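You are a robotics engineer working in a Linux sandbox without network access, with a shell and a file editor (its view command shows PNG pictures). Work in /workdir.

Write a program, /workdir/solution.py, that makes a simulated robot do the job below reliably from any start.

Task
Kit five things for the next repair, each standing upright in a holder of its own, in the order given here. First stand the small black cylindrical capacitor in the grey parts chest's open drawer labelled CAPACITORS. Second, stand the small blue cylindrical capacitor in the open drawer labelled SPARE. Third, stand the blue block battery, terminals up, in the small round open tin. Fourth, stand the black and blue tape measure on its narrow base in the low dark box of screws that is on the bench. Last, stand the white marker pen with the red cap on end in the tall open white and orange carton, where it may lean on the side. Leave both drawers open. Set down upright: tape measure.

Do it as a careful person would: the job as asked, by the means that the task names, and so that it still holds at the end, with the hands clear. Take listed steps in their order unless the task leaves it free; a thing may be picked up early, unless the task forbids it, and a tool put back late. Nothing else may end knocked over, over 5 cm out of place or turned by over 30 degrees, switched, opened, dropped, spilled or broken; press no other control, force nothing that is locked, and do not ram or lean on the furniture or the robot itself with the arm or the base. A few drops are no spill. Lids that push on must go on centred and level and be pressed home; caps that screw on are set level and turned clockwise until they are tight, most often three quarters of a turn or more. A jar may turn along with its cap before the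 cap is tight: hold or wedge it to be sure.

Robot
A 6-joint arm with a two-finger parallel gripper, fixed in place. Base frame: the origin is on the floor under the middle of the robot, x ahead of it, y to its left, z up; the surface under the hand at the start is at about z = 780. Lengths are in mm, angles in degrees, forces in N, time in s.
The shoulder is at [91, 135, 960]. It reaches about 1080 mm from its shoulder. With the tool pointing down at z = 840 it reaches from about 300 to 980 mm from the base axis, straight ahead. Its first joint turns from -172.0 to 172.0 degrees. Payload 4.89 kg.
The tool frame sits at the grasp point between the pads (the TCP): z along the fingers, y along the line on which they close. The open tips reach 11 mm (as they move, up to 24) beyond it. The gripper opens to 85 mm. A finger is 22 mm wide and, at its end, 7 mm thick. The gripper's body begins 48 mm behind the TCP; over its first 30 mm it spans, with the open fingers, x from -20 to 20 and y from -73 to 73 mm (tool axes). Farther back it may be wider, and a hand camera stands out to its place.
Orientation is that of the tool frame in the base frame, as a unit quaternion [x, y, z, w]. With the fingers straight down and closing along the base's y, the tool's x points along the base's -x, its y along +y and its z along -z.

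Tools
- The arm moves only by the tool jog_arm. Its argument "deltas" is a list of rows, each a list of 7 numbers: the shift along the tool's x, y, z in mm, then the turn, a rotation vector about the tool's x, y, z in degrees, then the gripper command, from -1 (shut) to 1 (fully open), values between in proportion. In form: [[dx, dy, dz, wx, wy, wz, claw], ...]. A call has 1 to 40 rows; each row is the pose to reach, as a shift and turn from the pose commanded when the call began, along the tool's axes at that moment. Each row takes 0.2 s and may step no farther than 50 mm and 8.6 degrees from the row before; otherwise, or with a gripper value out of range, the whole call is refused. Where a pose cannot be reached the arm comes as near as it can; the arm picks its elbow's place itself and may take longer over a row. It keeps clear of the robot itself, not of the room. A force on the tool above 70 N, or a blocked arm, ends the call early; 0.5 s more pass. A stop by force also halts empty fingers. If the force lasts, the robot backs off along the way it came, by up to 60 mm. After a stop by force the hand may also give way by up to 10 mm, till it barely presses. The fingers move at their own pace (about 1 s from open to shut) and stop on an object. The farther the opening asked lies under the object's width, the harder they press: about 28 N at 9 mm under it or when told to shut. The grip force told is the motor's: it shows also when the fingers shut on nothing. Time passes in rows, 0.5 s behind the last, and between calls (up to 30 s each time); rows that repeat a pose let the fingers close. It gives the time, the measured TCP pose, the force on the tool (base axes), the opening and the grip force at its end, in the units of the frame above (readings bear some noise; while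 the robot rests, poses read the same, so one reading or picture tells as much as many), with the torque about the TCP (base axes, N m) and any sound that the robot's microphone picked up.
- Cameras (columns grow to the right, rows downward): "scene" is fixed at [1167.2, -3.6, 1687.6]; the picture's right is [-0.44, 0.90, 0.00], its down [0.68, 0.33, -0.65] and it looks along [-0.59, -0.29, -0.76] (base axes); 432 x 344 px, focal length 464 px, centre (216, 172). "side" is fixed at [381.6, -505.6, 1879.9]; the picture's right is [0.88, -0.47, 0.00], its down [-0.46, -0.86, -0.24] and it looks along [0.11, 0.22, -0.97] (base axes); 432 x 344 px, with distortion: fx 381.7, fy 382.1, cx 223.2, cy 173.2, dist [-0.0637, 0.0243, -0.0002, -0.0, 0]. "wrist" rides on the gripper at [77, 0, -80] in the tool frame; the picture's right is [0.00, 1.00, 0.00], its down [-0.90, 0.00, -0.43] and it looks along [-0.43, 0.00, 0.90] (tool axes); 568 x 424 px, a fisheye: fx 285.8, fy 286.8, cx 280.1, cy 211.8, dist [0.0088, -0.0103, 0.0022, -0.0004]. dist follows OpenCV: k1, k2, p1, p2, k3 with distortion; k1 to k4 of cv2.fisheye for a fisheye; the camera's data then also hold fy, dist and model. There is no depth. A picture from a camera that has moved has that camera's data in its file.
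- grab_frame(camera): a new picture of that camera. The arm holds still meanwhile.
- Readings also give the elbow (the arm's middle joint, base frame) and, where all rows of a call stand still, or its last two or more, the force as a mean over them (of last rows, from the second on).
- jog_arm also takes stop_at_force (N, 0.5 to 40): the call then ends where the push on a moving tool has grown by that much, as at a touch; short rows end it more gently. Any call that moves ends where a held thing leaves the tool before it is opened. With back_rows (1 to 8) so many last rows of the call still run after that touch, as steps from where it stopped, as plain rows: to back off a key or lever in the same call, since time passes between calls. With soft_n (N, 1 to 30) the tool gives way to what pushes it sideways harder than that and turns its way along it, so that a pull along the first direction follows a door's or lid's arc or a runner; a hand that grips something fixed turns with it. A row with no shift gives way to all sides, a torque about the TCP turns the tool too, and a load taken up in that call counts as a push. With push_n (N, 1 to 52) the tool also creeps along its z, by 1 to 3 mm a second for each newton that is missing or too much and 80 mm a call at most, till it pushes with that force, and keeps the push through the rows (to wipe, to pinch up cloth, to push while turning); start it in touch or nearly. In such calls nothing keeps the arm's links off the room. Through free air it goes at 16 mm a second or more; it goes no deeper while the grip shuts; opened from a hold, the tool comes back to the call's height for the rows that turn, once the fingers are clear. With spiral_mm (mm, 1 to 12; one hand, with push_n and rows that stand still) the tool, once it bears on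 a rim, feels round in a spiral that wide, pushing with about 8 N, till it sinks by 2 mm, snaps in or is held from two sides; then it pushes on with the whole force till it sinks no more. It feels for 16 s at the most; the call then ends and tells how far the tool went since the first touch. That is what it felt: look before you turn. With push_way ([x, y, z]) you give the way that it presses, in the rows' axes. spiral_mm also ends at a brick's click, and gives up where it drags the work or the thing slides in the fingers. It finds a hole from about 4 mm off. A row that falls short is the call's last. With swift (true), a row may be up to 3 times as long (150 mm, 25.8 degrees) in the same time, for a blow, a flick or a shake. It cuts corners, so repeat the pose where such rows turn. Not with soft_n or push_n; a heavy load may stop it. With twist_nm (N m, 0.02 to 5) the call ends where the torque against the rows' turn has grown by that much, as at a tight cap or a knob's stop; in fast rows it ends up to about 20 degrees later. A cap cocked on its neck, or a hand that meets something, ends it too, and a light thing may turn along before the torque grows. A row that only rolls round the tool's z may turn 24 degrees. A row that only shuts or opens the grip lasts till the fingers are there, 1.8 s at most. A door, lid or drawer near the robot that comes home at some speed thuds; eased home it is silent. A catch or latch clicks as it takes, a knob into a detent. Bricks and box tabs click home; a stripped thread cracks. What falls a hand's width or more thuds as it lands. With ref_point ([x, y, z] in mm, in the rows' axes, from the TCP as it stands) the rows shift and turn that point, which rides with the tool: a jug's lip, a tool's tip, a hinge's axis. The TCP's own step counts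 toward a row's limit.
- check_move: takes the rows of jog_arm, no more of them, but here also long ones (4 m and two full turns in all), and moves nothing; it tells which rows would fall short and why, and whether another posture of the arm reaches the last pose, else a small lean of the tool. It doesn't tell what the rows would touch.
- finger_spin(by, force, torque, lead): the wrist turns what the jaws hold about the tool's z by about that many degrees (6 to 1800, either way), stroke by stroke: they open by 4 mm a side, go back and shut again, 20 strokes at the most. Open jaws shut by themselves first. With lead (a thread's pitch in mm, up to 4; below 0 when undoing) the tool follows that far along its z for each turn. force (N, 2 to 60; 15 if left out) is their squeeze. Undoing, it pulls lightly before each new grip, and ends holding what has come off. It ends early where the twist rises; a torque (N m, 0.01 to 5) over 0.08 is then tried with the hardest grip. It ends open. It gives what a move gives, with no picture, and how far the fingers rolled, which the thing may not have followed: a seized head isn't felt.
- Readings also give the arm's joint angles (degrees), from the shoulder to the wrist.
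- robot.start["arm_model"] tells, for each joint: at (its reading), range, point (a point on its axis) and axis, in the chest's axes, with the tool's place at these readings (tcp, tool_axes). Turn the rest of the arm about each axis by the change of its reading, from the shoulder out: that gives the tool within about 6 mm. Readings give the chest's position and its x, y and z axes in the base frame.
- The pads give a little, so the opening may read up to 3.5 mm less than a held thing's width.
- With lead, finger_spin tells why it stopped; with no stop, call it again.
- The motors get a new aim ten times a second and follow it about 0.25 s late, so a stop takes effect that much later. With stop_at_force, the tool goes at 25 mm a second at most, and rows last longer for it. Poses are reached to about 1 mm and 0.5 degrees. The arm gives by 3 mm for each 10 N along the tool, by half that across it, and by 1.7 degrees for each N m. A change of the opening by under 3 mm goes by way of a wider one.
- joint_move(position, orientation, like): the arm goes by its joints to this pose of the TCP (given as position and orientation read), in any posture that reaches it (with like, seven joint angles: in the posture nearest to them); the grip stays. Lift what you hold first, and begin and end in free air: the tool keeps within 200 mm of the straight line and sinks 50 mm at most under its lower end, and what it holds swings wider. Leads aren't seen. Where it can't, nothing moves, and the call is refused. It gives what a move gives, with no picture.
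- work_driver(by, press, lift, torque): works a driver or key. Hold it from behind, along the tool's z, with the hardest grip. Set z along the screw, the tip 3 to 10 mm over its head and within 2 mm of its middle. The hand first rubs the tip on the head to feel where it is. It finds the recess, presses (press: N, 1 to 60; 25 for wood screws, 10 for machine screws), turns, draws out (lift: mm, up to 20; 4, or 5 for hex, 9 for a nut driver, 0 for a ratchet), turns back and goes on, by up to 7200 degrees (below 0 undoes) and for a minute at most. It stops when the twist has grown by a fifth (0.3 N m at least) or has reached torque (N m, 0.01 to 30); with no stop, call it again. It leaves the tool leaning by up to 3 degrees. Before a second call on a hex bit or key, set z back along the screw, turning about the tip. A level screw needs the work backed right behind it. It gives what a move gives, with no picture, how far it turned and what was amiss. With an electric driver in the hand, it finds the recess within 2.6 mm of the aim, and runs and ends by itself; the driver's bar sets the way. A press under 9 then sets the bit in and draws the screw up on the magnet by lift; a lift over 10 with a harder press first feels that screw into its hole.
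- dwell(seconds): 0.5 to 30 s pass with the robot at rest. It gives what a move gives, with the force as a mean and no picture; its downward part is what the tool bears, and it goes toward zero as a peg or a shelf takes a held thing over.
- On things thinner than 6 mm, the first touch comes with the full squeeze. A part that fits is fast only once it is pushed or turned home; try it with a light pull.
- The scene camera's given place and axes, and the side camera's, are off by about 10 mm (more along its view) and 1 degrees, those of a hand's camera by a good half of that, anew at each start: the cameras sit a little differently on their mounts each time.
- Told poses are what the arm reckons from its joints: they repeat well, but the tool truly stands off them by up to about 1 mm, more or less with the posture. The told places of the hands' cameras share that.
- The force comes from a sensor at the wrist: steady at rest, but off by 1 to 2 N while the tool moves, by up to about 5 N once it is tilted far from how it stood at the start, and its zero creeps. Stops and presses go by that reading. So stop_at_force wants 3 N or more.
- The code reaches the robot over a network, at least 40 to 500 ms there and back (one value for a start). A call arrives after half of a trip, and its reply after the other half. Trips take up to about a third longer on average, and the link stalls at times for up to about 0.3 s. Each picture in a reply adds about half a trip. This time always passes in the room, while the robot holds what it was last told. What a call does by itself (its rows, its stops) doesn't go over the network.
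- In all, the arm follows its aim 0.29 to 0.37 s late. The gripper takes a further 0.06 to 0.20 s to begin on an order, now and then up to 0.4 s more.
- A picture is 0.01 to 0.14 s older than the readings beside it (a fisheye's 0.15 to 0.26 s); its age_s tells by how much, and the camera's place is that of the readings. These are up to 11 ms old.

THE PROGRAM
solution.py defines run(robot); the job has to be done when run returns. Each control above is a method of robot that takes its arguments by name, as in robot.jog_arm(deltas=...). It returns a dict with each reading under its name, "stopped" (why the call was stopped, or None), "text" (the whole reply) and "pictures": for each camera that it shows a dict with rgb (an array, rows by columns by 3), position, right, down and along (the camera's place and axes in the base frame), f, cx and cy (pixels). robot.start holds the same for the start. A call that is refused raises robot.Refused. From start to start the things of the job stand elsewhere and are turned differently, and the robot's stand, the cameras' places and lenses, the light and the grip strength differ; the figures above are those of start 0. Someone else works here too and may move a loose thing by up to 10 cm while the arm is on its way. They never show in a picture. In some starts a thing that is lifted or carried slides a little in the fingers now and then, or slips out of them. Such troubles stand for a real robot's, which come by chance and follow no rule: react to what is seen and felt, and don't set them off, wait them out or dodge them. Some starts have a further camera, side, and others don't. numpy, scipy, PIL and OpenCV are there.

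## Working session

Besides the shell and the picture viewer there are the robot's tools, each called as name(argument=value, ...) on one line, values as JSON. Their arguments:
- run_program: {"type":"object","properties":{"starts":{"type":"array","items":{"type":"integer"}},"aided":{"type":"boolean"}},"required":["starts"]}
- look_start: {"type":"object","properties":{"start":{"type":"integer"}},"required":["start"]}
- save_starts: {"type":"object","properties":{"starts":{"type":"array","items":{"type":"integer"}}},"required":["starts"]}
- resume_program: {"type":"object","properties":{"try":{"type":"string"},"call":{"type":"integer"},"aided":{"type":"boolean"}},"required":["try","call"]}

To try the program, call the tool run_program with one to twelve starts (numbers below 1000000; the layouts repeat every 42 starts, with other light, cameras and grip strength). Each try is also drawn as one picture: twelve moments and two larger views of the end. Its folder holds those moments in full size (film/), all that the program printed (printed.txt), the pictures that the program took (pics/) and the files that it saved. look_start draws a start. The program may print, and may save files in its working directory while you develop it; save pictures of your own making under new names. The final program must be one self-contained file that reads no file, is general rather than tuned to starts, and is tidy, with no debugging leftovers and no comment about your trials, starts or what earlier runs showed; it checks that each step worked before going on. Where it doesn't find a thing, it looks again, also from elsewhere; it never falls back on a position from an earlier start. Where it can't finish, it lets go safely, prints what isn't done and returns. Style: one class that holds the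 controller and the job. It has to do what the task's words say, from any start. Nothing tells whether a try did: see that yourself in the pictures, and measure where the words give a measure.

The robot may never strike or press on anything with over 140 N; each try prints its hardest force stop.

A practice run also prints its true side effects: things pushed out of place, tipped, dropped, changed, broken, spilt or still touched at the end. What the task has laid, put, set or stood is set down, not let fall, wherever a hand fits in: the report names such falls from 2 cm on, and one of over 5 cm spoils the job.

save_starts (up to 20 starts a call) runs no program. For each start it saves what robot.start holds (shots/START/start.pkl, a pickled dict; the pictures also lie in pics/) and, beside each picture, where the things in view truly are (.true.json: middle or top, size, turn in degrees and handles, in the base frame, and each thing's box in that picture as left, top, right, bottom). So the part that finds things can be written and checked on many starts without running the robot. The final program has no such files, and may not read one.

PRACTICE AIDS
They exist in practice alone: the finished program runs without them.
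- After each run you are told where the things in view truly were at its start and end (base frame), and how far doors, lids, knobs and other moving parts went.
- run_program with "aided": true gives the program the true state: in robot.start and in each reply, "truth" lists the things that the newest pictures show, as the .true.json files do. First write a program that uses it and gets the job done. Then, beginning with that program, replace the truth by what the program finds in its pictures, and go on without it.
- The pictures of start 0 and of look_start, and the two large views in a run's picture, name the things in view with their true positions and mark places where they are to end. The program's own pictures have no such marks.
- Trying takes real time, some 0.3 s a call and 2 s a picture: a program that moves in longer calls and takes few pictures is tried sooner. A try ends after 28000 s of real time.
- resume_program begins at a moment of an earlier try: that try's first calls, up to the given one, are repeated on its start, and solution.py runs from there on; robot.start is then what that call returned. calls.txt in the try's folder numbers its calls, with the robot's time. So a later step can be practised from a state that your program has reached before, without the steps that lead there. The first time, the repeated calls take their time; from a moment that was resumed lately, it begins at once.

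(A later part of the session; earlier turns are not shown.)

run_program(starts=[40,41,170,171,172,173,174,175,176,177,178,179])

```text
start 40: the program ran to its end; ended at 419 s after 178 calls; force stops 0; side effects: none; picture: runs/031_start40/film.png
truly, at the start (base frame, mm): capacitor middle [302.0, -234.0, 798.0], turned -155.0 degrees; capacitors drawer top [658.0, -573.0, 900.0], turned -135.0 degrees; capacitor middle [301.0, -335.0, 798.0], turned -176.0 degrees; spare drawer top [523.0, -707.0, 900.0], turned -135.0 degrees; block battery middle [454.0, -117.0, 804.0], turned 2.0 degrees; small tin middle [311.0, -404.0, 799.0], turned 17.0 degrees; tape measure middle [594.0, -273.0, 813.0], turned 75.0 degrees; box of wood screws middle [455.0, -300.0, 806.0], turned -114.0 degrees; marker pen middle [566.0, -170.0, 789.0], turned -143.0 degrees; light bulb box middle [491.0, -30.0, 839.0], turned 112.0 degrees; wooden stand middle [1776.0, 626.0, 415.0], turned -76.0 degrees; alcohol spray bottle trigger middle [848.0, -424.0, 960.0], turned to -0.0 degrees (shut 0.0, open 20.0)
truly, at the end (base frame, mm): capacitor middle [652.0, -568.0, 919.0], turned -149.0 degrees; capacitors drawer top [658.0, -573.0, 900.0], turned -135.0 degrees; capacitor middle [517.0, -703.0, 919.0], turned 180.0 degrees; spare drawer top [523.0, -707.0, 900.0], turned -135.0 degrees; block battery middle [312.0, -405.0, 806.0], turned 8.0 degrees; small tin middle [311.0, -404.0, 799.0], turned 17.0 degrees; tape measure middle [455.0, -297.0, 816.0], turned 65.0 degrees; box of wood screws middle [455.0, -300.0, 806.0], turned -114.0 degrees; marker pen middle [620.0, -113.0, 847.0], turned 18.0 degrees; light bulb box middle [491.0, -30.0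, 839.0], turned 112.0 degrees; wooden stand middle [1776.0, 626.0, 415.0], turned -76.0 degrees; alcohol spray bottle trigger middle [848.0, -424.0, 960.0], turned to -0.0 degrees (shut 0.0, open 20.0)
truly, parts that move: alcohol spray bottle trigger turns from 0 (shut) to 20 (open) degrees: -0 at the start, -0 to -0 on the way, -0 at the end; air flow knob turns from 0 (shut) to 270 (open) degrees: 135 at the start, 135 to 135 on the way, 135 at the end; air heat knob turns from 0 (shut) to 270 (open) degrees: 0 at the start, 0 to 0 on the way, 0 at the end; right bench drawer slides from 0 (shut) to 300 (open) mm: 0 at the start, 0 to 0 on the way, 0 at the end; capacitors drawer slides from 0 (shut) to 105 (open) mm: 105 at the start, 105 to 105 on the way, 105 at the end; spare drawer slides from 0 (shut) to 105 (open) mm: 105 at the start, 105 to 105 on the way, 105 at the end; cells drawer slides from 0 (shut) to 105 (open) mm: 0 at the start, 0 to 0 on the way, 0 at the end; resistors drawer slides from 0 (shut) to 105 (open) mm: 0 at the start, 0 to 0 on the way, 0 at the end
Done: black capacitor in CAPACITORS.
Done: blue capacitor in SPARE.
Done: battery in tin.
Done: tape measure in screw box.
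Trying again: the marker slipped out of the fingers.
Trying again: the marker slipped out of the fingers.
Stopped: the marker is nowhere to be seen. Not done: marker in carton.

start 41: the program ran to its end; ended at 435 s after 177 calls; force stops 0; side effects: none; picture: runs/031_start41/film.png
truly, at the start (base frame, mm): capacitor middle [362.0, -160.0, 798.0], turned -141.0 degrees; capacitors drawer top [729.0, -502.0, 900.0], turned -135.0 degrees; capacitor middle [423.0, -435.0, 798.0], turned -122.0 degrees; spare drawer top [594.0, -637.0, 900.0], turned -135.0 degrees; block battery middle [575.0, 45.0, 804.0], turned 23.0 degrees; small tin middle [252.0, -276.0, 799.0], turned -43.0 degrees; tape measure middle [651.0, 122.0, 813.0], turned 143.0 degrees; box of wood screws middle [559.0, -139.0, 806.0], turned 80.0 degrees; marker pen middle [742.0, 188.0, 789.0], turned -61.0 degrees; light bulb box middle [736.0, -39.0, 839.0], turned -111.0 degrees; wooden stand middle [1846.0, 697.0, 415.0], turned -76.0 degrees
truly, at the end (base frame, mm): capacitor middle [723.0, -497.0, 919.0], turned -142.0 degrees; capacitors drawer top [729.0, -502.0, 900.0], turned -135.0 degrees; capacitor middle [588.0, -631.0, 919.0], turned -122.0 degrees; spare drawer top [594.0, -637.0, 900.0], turned -135.0 degrees; block battery middle [252.0, -276.0, 806.0], turned 26.0 degrees; small tin middle [252.0, -276.0, 799.0], turned -43.0 degrees; tape measure middle [561.0, -138.0, 816.0], turned 79.0 degrees; box of wood screws middle [559.0, -139.0, 806.0], turned 80.0 degrees; marker pen middle [738.0, -35.0, 850.0], turned -80.0 degrees; light bulb box middle [736.0, -39.0, 839.0], turned -111.0 degrees; wooden stand middle [1846.0, 697.0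, 415.0], turned -76.0 degrees
truly, parts that move: air heat knob turns from 0 (shut) to 270 (open) degrees: 0 at the start, 0 to 0 on the way, 0 at the end; air flow knob turns from 0 (shut) to 270 (open) degrees: 135 at the start, 135 to 135 on the way, 135 at the end; iron heat knob turns from 0 (shut) to 270 (open) degrees: 0 at the start, 0 to 0 on the way, 0 at the end; alcohol spray bottle trigger turns from 0 (shut) to 20 (open) degrees: -0 at the start, -0 to -0 on the way, -0 at the end; right bench drawer slides from 0 (shut) to 300 (open) mm: 0 at the start, 0 to 0 on the way, 0 at the end; capacitors drawer slides from 0 (shut) to 105 (open) mm: 105 at the start, 104.9 to 105 on the way, 104.9 at the end; spare drawer slides from 0 (shut) to 105 (open) mm: 105 at the start, 105 to 105 on the way, 105 at the end; cells drawer slides from 0 (shut) to 105 (open) mm: 0 at the start, 0 to 0 on the way, 0 at the end
Done: black capacitor in CAPACITORS.
Done: blue capacitor in SPARE.
Done: battery in tin.
Done: tape measure in screw box.
Trying again: the marker slipped out of the fingers.
Trying again: the marker is not where it was.
Done: marker in carton.

start 170: the program ran to its end; ended at 322 s after 146 calls; force stops 0; side effects: none; picture: runs/031_start170/film.png
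truly, at the start (base frame, mm): capacitor middle [587.0, -173.0, 798.0], turned -59.0 degrees; capacitors drawer top [764.0, -537.0, 900.0], turned -135.0 degrees; capacitor middle [348.0, -276.0, 798.0], turned 178.0 degrees; spare drawer top [629.0, -672.0, 900.0], turned -135.0 degrees; block battery middle [632.0, -52.0, 804.0], turned 13.0 degrees; small tin middle [465.0, -412.0, 799.0], turned 170.0 degrees; tape measure middle [405.0, -178.0, 813.0], turned 23.0 degrees; box of wood screws middle [508.0, -260.0, 806.0], turned 51.0 degrees; marker pen middle [743.0, 152.0, 789.0], turned -106.0 degrees; light bulb box middle [682.0, -146.0, 839.0], turned -116.0 degrees; wooden stand middle [1882.0, 661.0, 415.0], turned -76.0 degrees
truly, at the end (base frame, mm): capacitor middle [760.0, -531.0, 919.0], turned -59.0 degrees; capacitors drawer top [764.0, -537.0, 900.0], turned -135.0 degrees; capacitor middle [624.0, -666.0, 919.0], turned 178.0 degrees; spare drawer top [629.0, -672.0, 900.0], turned -135.0 degrees; block battery middle [464.0, -411.0, 806.0], turned 16.0 degrees; small tin middle [464.0, -412.0, 799.0], turned 170.0 degrees; tape measure middle [508.0, -259.0, 816.0], turned 50.0 degrees; box of wood screws middle [508.0, -259.0, 806.0], turned 51.0 degrees; marker pen middle [681.0, -145.0, 850.0], turned -112.0 degrees; light bulb box middle [682.0, -146.0, 839.0], turned -116.0 degrees; wooden stand middle [1882.0, 661.0, 415.0], turned -76.0 degrees
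truly, parts that move: air heat knob turns from 0 (shut) to 270 (open) degrees: 0 at the start, 0 to 0 on the way, 0 at the end; air flow knob turns from 0 (shut) to 270 (open) degrees: 135 at the start, 135 to 135 on the way, 135 at the end; iron heat knob turns from 0 (shut) to 270 (open) degrees: 0 at the start, 0 to 0 on the way, 0 at the end; air switch turns from -12 (shut) to 12 (open) degrees: -12 at the start, -12 to -12 on the way, -12 at the end; alcohol spray bottle trigger turns from 0 (shut) to 20 (open) degrees: -0 at the start, -0 to -0 on the way, -0 at the end; right bench drawer slides from 0 (shut) to 300 (open) mm: 0 at the start, 0 to 0 on the way, 0 at the end; capacitors drawer slides from 0 (shut) to 105 (open) mm: 105 at the start, 105 to 105 on the way, 105 at the end; spare drawer slides from 0 (shut) to 105 (open) mm: 105 at the start, 104.9 to 105 on the way, 104.9 at the end
Done: black capacitor in CAPACITORS.
Done: blue capacitor in SPARE.
Done: battery in tin.
Done: tape measure in screw box.
Done: marker in carton.

start 171: the program ran to its end; ended at 421 s after 163 calls; force stops 0; side effects: none; picture: runs/031_start171/film.png
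truly, at the start (base frame, mm): capacitor middle [312.0, -337.0, 798.0], turned 166.0 degrees; capacitors drawer top [693.0, -537.0, 900.0], turned -135.0 degrees; capacitor middle [378.0, -495.0, 798.0], turned -1.0 degrees; spare drawer top [559.0, -672.0, 900.0], turned -135.0 degrees; block battery middle [465.0, -195.0, 804.0], turned -52.0 degrees; small tin middle [288.0, -223.0, 799.0], turned 117.0 degrees; tape measure middle [360.0, -173.0, 813.0], turned 68.0 degrees; box of wood screws middle [374.0, -395.0, 806.0], turned -134.0 degrees; marker pen middle [777.0, 220.0, 789.0], turned -6.0 degrees; light bulb box middle [615.0, -76.0, 839.0], turned 170.0 degrees; wooden stand middle [1811.0, 661.0, 415.0], turned -76.0 degrees; paint brush middle [481.0, -551.0, 787.0], turned -47.0 degrees; mobile phone middle [576.0, -470.0, 784.0], turned 150.0 degrees; spare drawer middle [569.0, -683.0, 913.0], slid to 105.0 (shut 0.0, open 105.0); charging plug middle [616.0, -401.0, 784.0], turned 150.0 degrees; capacitors drawer middle [704.0, -548.0, 913.0], slid to 105.0 (shut 0.0, open 105.0)
truly, at the end (base frame, mm): capacitor middle [688.0, -532.0, 919.0], turned 168.0 degrees; capacitors drawer top [693.0, -537.0, 900.0], turned -135.0 degrees; capacitor middle [552.0, -667.0, 919.0], turned 0.0 degrees; spare drawer top [559.0, -672.0, 900.0], turned -135.0 degrees; block battery middle [288.0, -223.0, 806.0], turned -54.0 degrees; small tin middle [288.0, -223.0, 799.0], turned 118.0 degrees; tape measure middle [375.0, -392.0, 816.0], turned 46.0 degrees; box of wood screws middle [374.0, -395.0, 806.0], turned -134.0 degrees; marker pen middle [619.0, -77.0, 850.0], turned -4.0 degrees; light bulb box middle [615.0, -76.0, 839.0], turned 170.0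 degrees; wooden stand middle [1811.0, 661.0, 415.0], turned -76.0 degrees; paint brush middle [481.0, -551.0, 787.0], turned -47.0 degrees; mobile phone middle [576.0, -470.0, 784.0], turned 150.0 degrees; spare drawer middle [569.0, -683.0, 913.0], slid to 104.9 (shut 0.0, open 105.0); charging plug middle [616.0, -401.0, 784.0], turned 150.0 degrees; capacitors drawer middle [704.0, -548.0, 913.0], slid to 105.0 (shut 0.0, open 105.0)
truly, parts that move: spare drawer slides from 0 (shut) to 105 (open) mm: 105 at the start, 104.9 to 105 on the way, 104.9 at the end; capacitors drawer slides from 0 (shut) to 105 (open) mm: 105 at the start, 105 to 105 on the way, 105 at the end; air heat knob turns from 0 (shut) to 270 (open) degrees: 0 at the start, 0 to 0 on the way, 0 at the end; air flow knob turns from 0 (shut) to 270 (open) degrees: 135 at the start, 135 to 135 on the way, 135 at the end; iron heat knob turns from 0 (shut) to 270 (open) degrees: 0 at the start, 0 to 0 on the way, 0 at the end; air switch turns from -12 (shut) to 12 (open) degrees: -12 at the start, -12 to -12 on the way, -12 at the end; right bench drawer slides from 0 (shut) to 300 (open) mm: 0 at the start, 0 to 0 on the way, 0 at the end; cells drawer slides from 0 (shut) to 105 (open) mm: 0 at the start, 0 to 0 on the way, 0 at the end
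Done: black capacitor in CAPACITORS.
Done: blue capacitor in SPARE.
Done: battery in tin.
Done: tape measure in screw box.
Done: marker in carton.

start 172: the program ran to its end; ended at 446 s after 181 calls; force stops 0; side effects: none; picture: runs/031_start172/film.png
truly, at the start (base frame, mm): capacitor middle [286.0, -263.0, 798.0], turned -67.0 degrees; capacitors drawer top [693.0, -537.0, 900.0], turned -135.0 degrees; capacitor middle [286.0, -390.0, 798.0], turned 90.0 degrees; spare drawer top [559.0, -672.0, 900.0], turned -135.0 degrees; block battery middle [465.0, -289.0, 804.0], turned -118.0 degrees; small tin middle [306.0, -450.0, 799.0], turned 153.0 degrees; tape measure middle [394.0, -126.0, 813.0], turned 151.0 degrees; box of wood screws middle [534.0, -333.0, 806.0], turned -152.0 degrees; marker pen middle [747.0, 210.0, 789.0], turned -157.0 degrees; light bulb box middle [651.0, -186.0, 839.0], turned -160.0 degrees; wooden stand middle [1811.0, 661.0, 415.0], turned -76.0 degrees; charging plug middle [616.0, -401.0, 784.0], turned 150.0 degrees
truly, at the end (base frame, mm): capacitor middle [688.0, -531.0, 919.0], turned -66.0 degrees; capacitors drawer top [693.0, -537.0, 900.0], turned -135.0 degrees; capacitor middle [553.0, -667.0, 919.0], turned 91.0 degrees; spare drawer top [559.0, -672.0, 900.0], turned -135.0 degrees; block battery middle [305.0, -449.0, 806.0], turned -115.0 degrees; small tin middle [305.0, -449.0, 799.0], turned 153.0 degrees; tape measure middle [533.0, -334.0, 816.0], turned -151.0 degrees; box of wood screws middle [534.0, -333.0, 806.0], turned -152.0 degrees; marker pen middle [645.0, -186.0, 850.0], turned -156.0 degrees; light bulb box middle [651.0, -186.0, 839.0], turned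 -160.0 degrees; wooden stand middle [1811.0, 661.0, 415.0], turned -76.0 degrees; charging plug middle [616.0, -401.0, 784.0], turned 150.0 degrees
truly, parts that move: air heat knob turns from 0 (shut) to 270 (open) degrees: 0 at the start, 0 to 0 on the way, 0 at the end; air flow knob turns from 0 (shut) to 270 (open) degrees: 135 at the start, 135 to 135 on the way, 135 at the end; iron heat knob turns from 0 (shut) to 270 (open) degrees: 0 at the start, 0 to 0 on the way, 0 at the end; air switch turns from -12 (shut) to 12 (open) degrees: -12 at the start, -12 to -12 on the way, -12 at the end; alcohol spray bottle trigger turns from 0 (shut) to 20 (open) degrees: -0 at the start, -0 to -0 on the way, -0 at the end; capacitors drawer slides from 0 (shut) to 105 (open) mm: 105 at the start, 105 to 105 on the way, 105 at the end; spare drawer slides from 0 (shut) to 105 (open) mm: 105 at the start, 104.9 to 105 on the way, 104.9 at the end; cells drawer slides from 0 (shut) to 105 (open) mm: 0 at the start, 0 to 0 on the way, 0 at the end
Done: black capacitor in CAPACITORS.
Done: blue capacitor in SPARE.
Done: battery in tin.
Done: tape measure in screw box.
Trying again: the fingers did not close on the marker.
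Done: marker in carton.

start 173: the program ran to its end; ended at 389 s after 170 calls; force stops 0; side effects: none; picture: runs/031_start173/film.png
truly, at the start (base frame, mm): capacitor middle [473.0, -163.0, 798.0], turned -71.0 degrees; capacitors drawer top [764.0, -608.0, 900.0], turned -135.0 degrees; capacitor middle [337.0, -366.0, 798.0], turned 79.0 degrees; spare drawer top [629.0, -743.0, 900.0], turned -135.0 degrees; block battery middle [390.0, -372.0, 804.0], turned -8.0 degrees; small tin middle [530.0, -322.0, 799.0], turned -91.0 degrees; tape measure middle [552.0, -188.0, 813.0], turned -19.0 degrees; box of wood screws middle [647.0, -282.0, 806.0], turned 49.0 degrees; marker pen middle [665.0, -71.0, 789.0], turned 158.0 degrees; light bulb box middle [779.0, -165.0, 839.0], turned -129.0 degrees; wooden stand middle [1882.0, 591.0, 415.0], turned -76.0 degrees
truly, at the end (base frame, mm): capacitor middle [758.0, -602.0, 919.0], turned -73.0 degrees; capacitors drawer top [764.0, -608.0, 900.0], turned -135.0 degrees; capacitor middle [623.0, -737.0, 919.0], turned 80.0 degrees; spare drawer top [629.0, -743.0, 900.0], turned -135.0 degrees; block battery middle [530.0, -324.0, 806.0], turned -5.0 degrees; small tin middle [530.0, -323.0, 799.0], turned -91.0 degrees; tape measure middle [648.0, -283.0, 816.0], turned 49.0 degrees; box of wood screws middle [648.0, -282.0, 806.0], turned 49.0 degrees; marker pen middle [780.0, -164.0, 850.0], turned 52.0 degrees; light bulb box middle [779.0, -165.0, 839.0], turned -129.0 degrees; wooden stand middle [1882.0, 591.0, 415.0], turned -76.0 degrees
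truly, parts that move: alcohol spray bottle trigger turns from 0 (shut) to 20 (open) degrees: -0 at the start, -0 to -0 on the way, -0 at the end; air heat knob turns from 0 (shut) to 270 (open) degrees: 0 at the start, 0 to 0 on the way, 0 at the end; air flow knob turns from 0 (shut) to 270 (open) degrees: 135 at the start, 135 to 135 on the way, 135 at the end; air switch turns from -12 (shut) to 12 (open) degrees: -12 at the start, -12 to -12 on the way, -12 at the end; iron heat knob turns from 0 (shut) to 270 (open) degrees: 0 at the start, 0 to 0 on the way, 0 at the end; right bench drawer slides from 0 (shut) to 300 (open) mm: 0 at the start, 0 to 0 on the way, 0 at the end; capacitors drawer slides from 0 (shut) to 105 (open) mm: 105 at the start, 104.9 to 105 on the way, 104.9 at the end; spare drawer slides from 0 (shut) to 105 (open) mm: 105 at the start, 104.9 to 105 on the way, 104.9 at the end
Done: black capacitor in CAPACITORS.
Done: blue capacitor in SPARE.
Done: battery in tin.
Done: tape measure in screw box.
Done: marker in carton.

start 174: the program ran to its end; ended at 404 s after 163 calls; force stops 0; side effects: none; picture: runs/031_start174/film.png
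truly, at the start (base frame, mm): capacitor middle [561.0, -48.0, 798.0], turned 67.0 degrees; capacitors drawer top [764.0, -537.0, 900.0], turned -135.0 degrees; capacitor middle [395.0, -453.0, 798.0], turned 137.0 degrees; spare drawer top [629.0, -672.0, 900.0], turned -135.0 degrees; block battery middle [649.0, -80.0, 804.0], turned 136.0 degrees; small tin middle [518.0, -273.0, 799.0], turned 173.0 degrees; tape measure middle [448.0, -128.0, 813.0], turned 27.0 degrees; box of wood screws middle [598.0, -173.0, 806.0], turned -110.0 degrees; marker pen middle [747.0, 68.0, 789.0], turned 22.0 degrees; light bulb box middle [810.0, -77.0, 839.0], turned 160.0 degrees; wooden stand middle [1882.0, 661.0, 415.0], turned -76.0 degrees; paint brush middle [495.0, -559.0, 787.0], turned -47.0 degrees; spare drawer middle [640.0, -683.0, 913.0], slid to 105.0 (shut 0.0, open 105.0); mobile phone middle [647.0, -470.0, 784.0], turned 150.0 degrees; capacitors drawer middle [775.0, -548.0, 913.0], slid to 105.0 (shut 0.0, open 105.0); charging plug middle [687.0, -401.0, 784.0], turned 150.0 degrees
truly, at the end (base frame, mm): capacitor middle [758.0, -532.0, 919.0], turned 67.0 degrees; capacitors drawer top [764.0, -537.0, 900.0], turned -135.0 degrees; capacitor middle [624.0, -667.0, 919.0], turned 157.0 degrees; spare drawer top [629.0, -672.0, 900.0], turned -135.0 degrees; block battery middle [518.0, -271.0, 806.0], turned 134.0 degrees; small tin middle [518.0, -272.0, 799.0], turned 173.0 degrees; tape measure middle [598.0, -173.0, 816.0], turned 71.0 degrees; box of wood screws middle [598.0, -173.0, 806.0], turned -110.0 degrees; marker pen middle [809.0, -77.0, 850.0], turned -117.0 degrees; light bulb box middle [810.0, -77.0, 839.0], turned 160.0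 degrees; wooden stand middle [1882.0, 661.0, 415.0], turned -76.0 degrees; paint brush middle [495.0, -559.0, 787.0], turned -47.0 degrees; spare drawer middle [640.0, -683.0, 913.0], slid to 104.9 (shut 0.0, open 105.0); mobile phone middle [647.0, -470.0, 784.0], turned 150.0 degrees; capacitors drawer middle [775.0, -548.0, 913.0], slid to 105.0 (shut 0.0, open 105.0); charging plug middle [687.0, -401.0, 784.0], turned 150.0 degrees
truly, parts that move: spare drawer slides from 0 (shut) to 105 (open) mm: 105 at the start, 104.9 to 105 on the way, 104.9 at the end; capacitors drawer slides from 0 (shut) to 105 (open) mm: 105 at the start, 105 to 105 on the way, 105 at the end; air heat knob turns from 0 (shut) to 270 (open) degrees: 0 at the start, 0 to 0 on the way, 0 at the end; air flow knob turns from 0 (shut) to 270 (open) degrees: 135 at the start, 135 to 135 on the way, 135 at the end; iron heat knob turns from 0 (shut) to 270 (open) degrees: 0 at the start, 0 to 0 on the way, 0 at the end; air switch turns from -12 (shut) to 12 (open) degrees: -12 at the start, -12 to -12 on the way, -12 at the end; alcohol spray bottle trigger turns from 0 (shut) to 20 (open) degrees: -0 at the start, -0 to -0 on the way, -0 at the end; right bench drawer slides from 0 (shut) to 300 (open) mm: 0 at the start, 0 to 0 on the way, 0 at the end
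Done: black capacitor in CAPACITORS.
Done: blue capacitor in SPARE.
Done: battery in tin.
Trying again: the tape measure slipped out of the fingers.
Done: tape measure in screw box.
Done: marker in carton.

start 175: the program ran to its end; ended at 413 s after 175 calls; force stops 0; side effects: none; picture: runs/031_start175/film.png
truly, at the start (base frame, mm): capacitor middle [414.0, -148.0, 798.0], turned 103.0 degrees; capacitors drawer top [693.0, -537.0, 900.0], turned -135.0 degrees; capacitor middle [388.0, -169.0, 798.0], turned -125.0 degrees; spare drawer top [559.0, -672.0, 900.0], turned -135.0 degrees; block battery middle [555.0, -163.0, 804.0], turned -32.0 degrees; small tin middle [225.0, -349.0, 799.0], turned -158.0 degrees; tape measure middle [495.0, -74.0, 813.0], turned -123.0 degrees; box of wood screws middle [486.0, -227.0, 806.0], turned 45.0 degrees; marker pen middle [774.0, 219.0, 789.0], turned 82.0 degrees; light bulb box middle [687.0, -158.0, 839.0], turned 150.0 degrees; wooden stand middle [1811.0, 661.0, 415.0], turned -76.0 degrees; paint brush middle [405.0, -539.0, 787.0], turned -47.0 degrees; spare drawer middle [569.0, -683.0, 913.0], slid to 105.0 (shut 0.0, open 105.0); mobile phone middle [576.0, -470.0, 784.0], turned 150.0 degrees; capacitors drawer middle [704.0, -548.0, 913.0], slid to 105.0 (shut 0.0, open 105.0); charging plug middle [616.0, -401.0, 784.0], turned 150.0 degrees
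truly, at the end (base frame, mm): capacitor middle [688.0, -533.0, 919.0], turned 25.0 degrees; capacitors drawer top [693.0, -537.0, 900.0], turned -135.0 degrees; capacitor middle [554.0, -667.0, 919.0], turned -123.0 degrees; spare drawer top [559.0, -672.0, 900.0], turned -135.0 degrees; block battery middle [225.0, -349.0, 806.0], turned -26.0 degrees; small tin middle [225.0, -349.0, 799.0], turned -158.0 degrees; tape measure middle [486.0, -227.0, 816.0], turned -136.0 degrees; box of wood screws middle [486.0, -227.0, 806.0], turned 45.0 degrees; marker pen middle [685.0, -156.0, 850.0], turned -127.0 degrees; light bulb box middle [687.0, -158.0, 839.0], turned 150.0 degrees; wooden stand middle [1811.0, 661.0, 415.0], turned -76.0 degrees; paint brush middle [405.0, -539.0, 787.0], turned -47.0 degrees; spare drawer middle [569.0, -683.0, 913.0], slid to 104.9 (shut 0.0, open 105.0); mobile phone middle [576.0, -470.0, 784.0], turned 150.0 degrees; capacitors drawer middle [704.0, -548.0, 913.0], slid to 105.0 (shut 0.0, open 105.0); charging plug middle [616.0, -401.0, 784.0], turned 150.0 degrees
truly, parts that move: spare drawer slides from 0 (shut) to 105 (open) mm: 105 at the start, 104.9 to 105 on the way, 104.9 at the end; capacitors drawer slides from 0 (shut) to 105 (open) mm: 105 at the start, 105 to 105 on the way, 105 at the end; air heat knob turns from 0 (shut) to 270 (open) degrees: 0 at the start, 0 to 0 on the way, 0 at the end; air flow knob turns from 0 (shut) to 270 (open) degrees: 135 at the start, 135 to 135 on the way, 135 at the end; iron heat knob turns from 0 (shut) to 270 (open) degrees: 0 at the start, 0 to 0 on the way, 0 at the end; air switch turns from -12 (shut) to 12 (open) degrees: -12 at the start, -12 to -12 on the way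, -12 at the end; alcohol spray bottle trigger turns from 0 (shut) to 20 (open) degrees: -0 at the start, -0 to -0 on the way, -0 at the end; right bench drawer slides from 0 (shut) to 300 (open) mm: 0 at the start, 0 to 0 on the way, 0 at the end
Trying again: the black capacitor is not where it was.
Done: black capacitor in CAPACITORS.
Done: blue capacitor in SPARE.
Done: battery in tin.
Done: tape measure in screw box.
Done: marker in carton.

start 176: the program ran to its end; ended at 392 s after 164 calls; force stops 0; side effects: none; picture: runs/031_start176/film.png
truly, at the start (base frame, mm): capacitor middle [374.0, -423.0, 798.0], turned 144.0 degrees; capacitors drawer top [729.0, -572.0, 900.0], turned -135.0 degrees; capacitor middle [434.0, -312.0, 798.0], turned 133.0 degrees; spare drawer top [594.0, -707.0, 900.0], turned -135.0 degrees; block battery middle [469.0, -128.0, 804.0], turned 108.0 degrees; small tin middle [450.0, -374.0, 799.0], turned -58.0 degrees; tape measure middle [537.0, -96.0, 813.0], turned -173.0 degrees; box of wood screws middle [523.0, -257.0, 806.0], turned 19.0 degrees; marker pen middle [746.0, -36.0, 789.0], turned 22.0 degrees; light bulb box middle [646.0, -136.0, 839.0], turned -51.0 degrees; wooden stand middle [1846.0, 626.0, 415.0], turned -76.0 degrees
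truly, at the end (base frame, mm): capacitor middle [723.0, -567.0, 919.0], turned 146.0 degrees; capacitors drawer top [729.0, -572.0, 900.0], turned -135.0 degrees; capacitor middle [588.0, -702.0, 919.0], turned -147.0 degrees; spare drawer top [594.0, -707.0, 900.0], turned -135.0 degrees; block battery middle [450.0, -374.0, 806.0], turned 104.0 degrees; small tin middle [450.0, -374.0, 799.0], turned -58.0 degrees; tape measure middle [523.0, -258.0, 816.0], turned -162.0 degrees; box of wood screws middle [523.0, -257.0, 806.0], turned 19.0 degrees; marker pen middle [646.0, -139.0, 850.0], turned 46.0 degrees; light bulb box middle [646.0, -136.0, 839.0], turned -51.0 degrees; wooden stand middle [1846.0, 626.0, 415.0], turned -76.0 degrees
truly, parts that move: air flow knob turns from 0 (shut) to 270 (open) degrees: 135 at the start, 135 to 135 on the way, 135 at the end; iron heat knob turns from 0 (shut) to 270 (open) degrees: 0 at the start, 0 to 0 on the way, 0 at the end; air heat knob turns from 0 (shut) to 270 (open) degrees: 0 at the start, 0 to 0 on the way, 0 at the end; air switch turns from -12 (shut) to 12 (open) degrees: -12 at the start, -12 to -12 on the way, -12 at the end; alcohol spray bottle trigger turns from 0 (shut) to 20 (open) degrees: -0 at the start, -0 to -0 on the way, -0 at the end; right bench drawer slides from 0 (shut) to 300 (open) mm: 0 at the start, 0 to 0 on the way, 0 at the end; capacitors drawer slides from 0 (shut) to 105 (open) mm: 105 at the start, 105 to 105 on the way, 105 at the end; spare drawer slides from 0 (shut) to 105 (open) mm: 105 at the start, 105 to 105 on the way, 105 at the end
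Done: black capacitor in CAPACITORS.
Done: blue capacitor in SPARE.
Done: battery in tin.
Done: tape measure in screw box.
Done: marker in carton.

start 177: the program ran to its end; ended at 335 s after 147 calls; force stops 0; side effects: none; picture: runs/031_start177/film.png
truly, at the start (base frame, mm): capacitor middle [444.0, -140.0, 798.0], turned -119.0 degrees; capacitors drawer top [729.0, -572.0, 900.0], turned -135.0 degrees; capacitor middle [434.0, -317.0, 798.0], turned -85.0 degrees; spare drawer top [594.0, -707.0, 900.0], turned -135.0 degrees; block battery middle [547.0, -369.0, 804.0], turned 44.0 degrees; small tin middle [369.0, -270.0, 799.0], turned -84.0 degrees; tape measure middle [618.0, 0.0, 813.0], turned -43.0 degrees; box of wood screws middle [603.0, -294.0, 806.0], turned 116.0 degrees; marker pen middle [557.0, -139.0, 789.0], turned 81.0 degrees; light bulb box middle [812.0, -35.0, 839.0], turned 138.0 degrees; wooden stand middle [1846.0, 626.0, 415.0], turned -76.0 degrees
truly, at the end (base frame, mm): capacitor middle [724.0, -566.0, 919.0], turned -117.0 degrees; capacitors drawer top [729.0, -572.0, 900.0], turned -135.0 degrees; capacitor middle [589.0, -701.0, 919.0], turned -83.0 degrees; spare drawer top [594.0, -707.0, 900.0], turned -135.0 degrees; block battery middle [369.0, -269.0, 806.0], turned 43.0 degrees; small tin middle [368.0, -270.0, 799.0], turned -84.0 degrees; tape measure middle [604.0, -294.0, 816.0], turned -62.0 degrees; box of wood screws middle [603.0, -294.0, 806.0], turned 116.0 degrees; marker pen middle [813.0, -32.0, 850.0], turned 51.0 degrees; light bulb box middle [812.0, -35.0, 839.0], turned 138.0 degrees; wooden stand middle [1846.0, 626.0, 415.0], turned -76.0 degrees
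truly, parts that move: air heat knob turns from 0 (shut) to 270 (open) degrees: 0 at the start, 0 to 0 on the way, 0 at the end; air flow knob turns from 0 (shut) to 270 (open) degrees: 135 at the start, 135 to 135 on the way, 135 at the end; iron heat knob turns from 0 (shut) to 270 (open) degrees: 0 at the start, 0 to 0 on the way, 0 at the end; alcohol spray bottle trigger turns from 0 (shut) to 20 (open) degrees: -0 at the start, -0 to -0 on the way, -0 at the end; right bench drawer slides from 0 (shut) to 300 (open) mm: 0 at the start, 0 to 0 on the way, 0 at the end; capacitors drawer slides from 0 (shut) to 105 (open) mm: 105 at the start, 104.9 to 105 on the way, 105 at the end; spare drawer slides from 0 (shut) to 105 (open) mm: 105 at the start, 104.9 to 105 on the way, 104.9 at the end; cells drawer slides from 0 (shut) to 105 (open) mm: 0 at the start, 0 to 0 on the way, 0 at the end
Done: black capacitor in CAPACITORS.
Done: blue capacitor in SPARE.
Done: battery in tin.
Done: tape measure in screw box.
Done: marker in carton.

start 178: the program ran to its end; ended at 360 s after 163 calls; force stops 0; side effects: none; picture: runs/031_start178/film.png
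truly, at the start (base frame, mm): capacitor middle [389.0, -260.0, 798.0], turned 41.0 degrees; capacitors drawer top [764.0, -537.0, 900.0], turned -135.0 degrees; capacitor middle [423.0, -206.0, 798.0], turned 161.0 degrees; spare drawer top [629.0, -672.0, 900.0], turned -135.0 degrees; block battery middle [623.0, 32.0, 804.0], turned 17.0 degrees; small tin middle [543.0, -355.0, 799.0], turned -2.0 degrees; tape measure middle [522.0, -76.0, 813.0], turned -74.0 degrees; box of wood screws middle [589.0, -235.0, 806.0], turned 107.0 degrees; marker pen middle [769.0, 144.0, 789.0], turned 162.0 degrees; light bulb box middle [627.0, -113.0, 839.0], turned 25.0 degrees; wooden stand middle [1882.0, 661.0, 415.0], turned -76.0 degrees
truly, at the end (base frame, mm): capacitor middle [759.0, -533.0, 919.0], turned 30.0 degrees; capacitors drawer top [764.0, -537.0, 900.0], turned -135.0 degrees; capacitor middle [625.0, -666.0, 919.0], turned 162.0 degrees; spare drawer top [629.0, -672.0, 900.0], turned -135.0 degrees; block battery middle [542.0, -354.0, 806.0], turned 14.0 degrees; small tin middle [542.0, -354.0, 799.0], turned -3.0 degrees; tape measure middle [590.0, -235.0, 816.0], turned -73.0 degrees; box of wood screws middle [589.0, -235.0, 806.0], turned 107.0 degrees; marker pen middle [631.0, -113.0, 850.0], turned -71.0 degrees; light bulb box middle [627.0, -113.0, 839.0], turned 25.0 degrees; wooden stand middle [1882.0, 661.0, 415.0], turned -76.0 degrees
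truly, parts that move: air heat knob turns from 0 (shut) to 270 (open) degrees: 0 at the start, 0 to 0 on the way, 0 at the end; iron heat knob turns from 0 (shut) to 270 (open) degrees: 0 at the start, 0 to 0 on the way, 0 at the end; air flow knob turns from 0 (shut) to 270 (open) degrees: 135 at the start, 135 to 135 on the way, 135 at the end; alcohol spray bottle trigger turns from 0 (shut) to 20 (open) degrees: -0 at the start, -0 to -0 on the way, -0 at the end; right bench drawer slides from 0 (shut) to 300 (open) mm: 0 at the start, 0 to 0 on the way, 0 at the end; capacitors drawer slides from 0 (shut) to 105 (open) mm: 105 at the start, 104.9 to 105 on the way, 104.9 at the end; spare drawer slides from 0 (shut) to 105 (open) mm: 105 at the start, 105 to 105 on the way, 105 at the end; cells drawer slides from 0 (shut) to 105 (open) mm: 0 at the start, 0 to 0 on the way, 0 at the end
Done: black capacitor in CAPACITORS.
Done: blue capacitor in SPARE.
Done: battery in tin.
Done: tape measure in screw box.
Done: marker in carton.

start 179: the program ran to its end; ended at 379 s after 158 calls; force stops 0; side effects: none; picture: runs/031_start179/film.png
truly, at the start (base frame, mm): capacitor middle [382.0, -170.0, 798.0], turned 118.0 degrees; capacitors drawer top [693.0, -537.0, 900.0], turned -135.0 degrees; capacitor middle [397.0, -108.0, 798.0], turned 91.0 degrees; spare drawer top [559.0, -672.0, 900.0], turned -135.0 degrees; block battery middle [508.0, -216.0, 804.0], turned -47.0 degrees; small tin middle [252.0, -282.0, 799.0], turned 92.0 degrees; tape measure middle [583.0, 56.0, 813.0], turned -157.0 degrees; box of wood screws middle [586.0, -184.0, 806.0], turned 131.0 degrees; marker pen middle [761.0, 103.0, 789.0],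 turned 28.0 degrees; light bulb box middle [682.0, -144.0, 839.0], turned 132.0 degrees; wooden stand middle [1811.0, 661.0, 415.0], turned -76.0 degrees
truly, at the end (base frame, mm): capacitor middle [688.0, -532.0, 919.0], turned 120.0 degrees; capacitors drawer top [693.0, -537.0, 900.0], turned -135.0 degrees; spare drawer top [559.0, -672.0, 900.0], turned -135.0 degrees; block battery middle [251.0, -283.0, 806.0], turned -46.0 degrees; small tin middle [252.0, -283.0, 799.0], turned 91.0 degrees; tape measure middle [585.0, -185.0, 816.0], turned 132.0 degrees; box of wood screws middle [586.0, -185.0, 806.0], turned 131.0 degrees; marker pen middle [682.0, -146.0, 850.0], turned -141.0 degrees; light bulb box middle [682.0, -144.0, 839.0], turned 132.0 degrees; wooden stand middle [1811.0, 661.0, 415.0], turned -76.0 degrees
truly, parts that move: air heat knob turns from 0 (shut) to 270 (open) degrees: 0 at the start, 0 to 0 on the way, 0 at the end; air flow knob turns from 0 (shut) to 270 (open) degrees: 135 at the start, 135 to 135 on the way, 135 at the end; iron heat knob turns from 0 (shut) to 270 (open) degrees: 0 at the start, 0 to 0 on the way, 0 at the end; air switch turns from -12 (shut) to 12 (open) degrees: -12 at the start, -12 to -12 on the way, -12 at the end; alcohol spray bottle trigger turns from 0 (shut) to 20 (open) degrees: -0 at the start, -0 to -0 on the way, -0 at the end; right bench drawer slides from 0 (shut) to 300 (open) mm: 0 at the start, 0 to 0 on the way, 0 at the end; capacitors drawer slides from 0 (shut) to 105 (open) mm: 105 at the start, 105 to 105 on the way, 105 at the end; spare drawer slides from 0 (shut) to 105 (open) mm: 105 at the start, 104.9 to 105 on the way, 104.9 at the end
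Done: black capacitor in CAPACITORS.
Done: blue capacitor in SPARE.
Done: battery in tin.
Done: tape measure in screw box.
Done: marker in carton.
```

View /workdir/runs/031_start40/film.png

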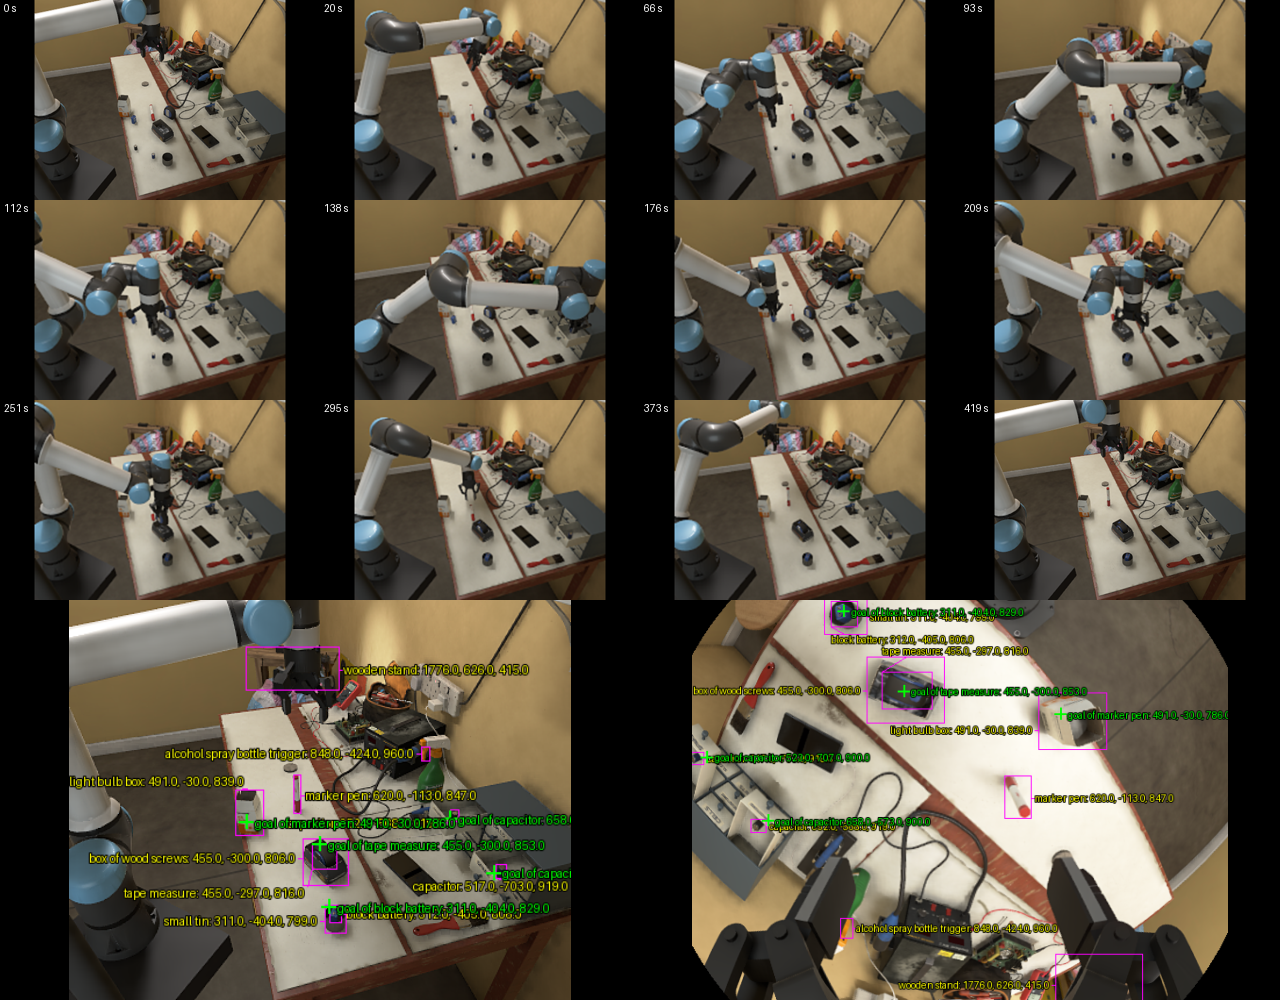

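```bash
cd /workdir && ls runs/031_start40 runs/031_start40/pics | tr '\n' ' ' | cut -c1-1500; echo; tail -62 runs/031_start40/calls.txt | cut -c1-150; ls runs/031_start179/pics | grep png | tr '\n' ' '
```

```text
runs/031_start40: calls.txt film film.png pics printed.txt solution.py  runs/031_start40/pics: 000_scene.json 000_scene.png 000_side.json 000_side.png 000_wrist.json 000_wrist.png 002_wrist.json 002_wrist.png 005_wrist.json 005_wrist.png 007_wrist.json 007_wrist.png 010_wrist.json 010_wrist.png 012_wrist.json 012_wrist.png 015_wrist.json 015_wrist.png 017_wrist.json 017_wrist.png 020_wrist.json 020_wrist.png 022_wrist.json 022_wrist.png 025_wrist.json 025_wrist.png 027_wrist.json 027_wrist.png 030_wrist.json 030_wrist.png 032_wrist.json 032_wrist.png 035_wrist.json 035_wrist.png 040_wrist.json 040_wrist.png 058_wrist.json 058_wrist.png 061_wrist.json 061_wrist.png 066_wrist.json 066_wrist.png 082_wrist.json 082_wrist.png 085_wrist.json 085_wrist.png 090_wrist.json 090_wrist.png 098_wrist.json 098_wrist.png 108_wrist.json 108_wrist.png 110_wrist.json 110_wrist.png 113_wrist.json 113_wrist.png 115_wrist.json 115_wrist.png 117_wrist.json 117_wrist.png 120_wrist.json 120_wrist.png 122_wrist.json 122_wrist.png 127_wrist.json 127_wrist.png 135_wrist.json 135_wrist.png 144_wrist.json 144_wrist.png 146_wrist.json 146_wrist.png 149_wrist.json 149_wrist.png 151_wrist.json 151_wrist.png 155_wrist.json 155_wrist.png 164_wrist.json 164_wrist.png 167_wrist.json 167_wrist.png 169_wrist.json 169_wrist.png 171_wrist.json 171_wrist.png 176_wrist.json 176_wrist.png 185_wrist.json 185_wrist.png 187_wrist.json 187_wrist.png 189_wrist.json 189_wrist.png 192_wrist.json 192_wrist.png 194_wrist.json 

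117 271.6 s grab_frame
118 275.9 s jog_arm
119 276.1 s grab_frame
120 280.5 s jog_arm
121 280.8 s grab_frame
122 284.8 s jog_arm
123 285.0 s grab_frame
124 287.1 s jog_arm
125 291.7 s jog_arm
126 293.1 s jog_arm
127 293.3 s grab_frame
128 295.4 s jog_arm
129 298.1 s jog_arm
130 300.2 s jog_arm
131 302.2 s jog_arm
132 304.9 s jog_arm
133 306.9 s jog_arm
134 310.1 s jog_arm
135 310.4 s grab_frame
136 314.7 s jog_arm
137 314.9 s grab_frame
138 319.3 s jog_arm
139 319.5 s grab_frame
140 327.5 s jog_arm
141 327.7 s grab_frame
142 329.7 s jog_arm
143 334.4 s jog_arm
144 335.8 s jog_arm
145 336.0 s grab_frame
146 338.1 s jog_arm
147 341.1 s jog_arm
148 343.2 s jog_arm
149 345.2 s jog_arm
150 352.1 s jog_arm
151 354.1 s jog_arm
152 357.5 s jog_arm
153 357.7 s grab_frame
154 362.2 s jog_arm
155 362.4 s grab_frame
156 366.8 s jog_arm
157 367.0 s grab_frame
158 372.9 s jog_arm
159 373.1 s grab_frame
160 376.5 s jog_arm
161 376.7 s grab_frame
162 379.6 s jog_arm
163 379.8 s grab_frame
164 382.7 s jog_arm
165 382.9 s grab_frame
166 386.2 s jog_arm
167 386.5 s grab_frame
168 390.6 s jog_arm
169 390.8 s grab_frame
170 393.8 s jog_arm
171 394.0 s grab_frame
172 405.7 s jog_arm
173 405.9 s grab_frame
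174 410.3 s jog_arm
175 410.5 s grab_frame
176 414.8 s jog_arm
177 415.0 s grab_frame
178 419.3 s jog_arm
000_scene.png 000_side.png 000_wrist.png 002_wrist.png 005_wrist.png 007_wrist.png 010_wrist.png 012_wrist.png 015_wrist.png 017_wrist.png 020_wrist.png 022_wrist.png 025_wrist.png 027_wrist.png 030_wrist.png 032_wrist.png 035_wrist.png 037_wrist.png 040_wrist.png 042_wrist.png 045_wrist.png 047_wrist.png 050_wrist.png 055_wrist.png 072_wrist.png 074_wrist.png 080_wrist.png 097_wrist.png 100_wrist.png 104_wrist.png 113_wrist.png 122_wrist.png 125_wrist.png 127_wrist.png 129_wrist.png 134_wrist.png 142_wrist.png 151_wrist.png 154_wrist.png 156_wrist.png 158_wrist.png 163_wrist.png 171_wrist.png 175_wrist.png 185_wrist.png 187_wrist.png 189_wrist.png 
```

```bash
cd /workdir && python3 - <<'E'
import cv2,glob,numpy as np
a=[cv2.imread(f'runs/031_start40/pics/{n}_wrist.png') for n in (164,167,169,171)]
f=sorted(glob.glob('runs/031_start179/pics/*_wrist.png'))
b=[cv2.imread(f'runs/031_start179/pics/{n}_wrist.png') for n in ('072','097')]
ims=[cv2.resize(i,None,fx=.75,fy=.75,interpolation=cv2.INTER_AREA) for i in a+b]
cv2.imwrite('v/a.png',np.vstack([np.hstack(ims[:3]),np.hstack(ims[3:])]))
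E
ls runs/031_start179/film
```

```text
00_0s.png
01_20s.png
02_40s.png
03_82s.png
04_105s.png
05_132s.png
06_165s.png
07_197s.png
08_234s.png
09_280s.png
10_338s.png
11_379s.png
```

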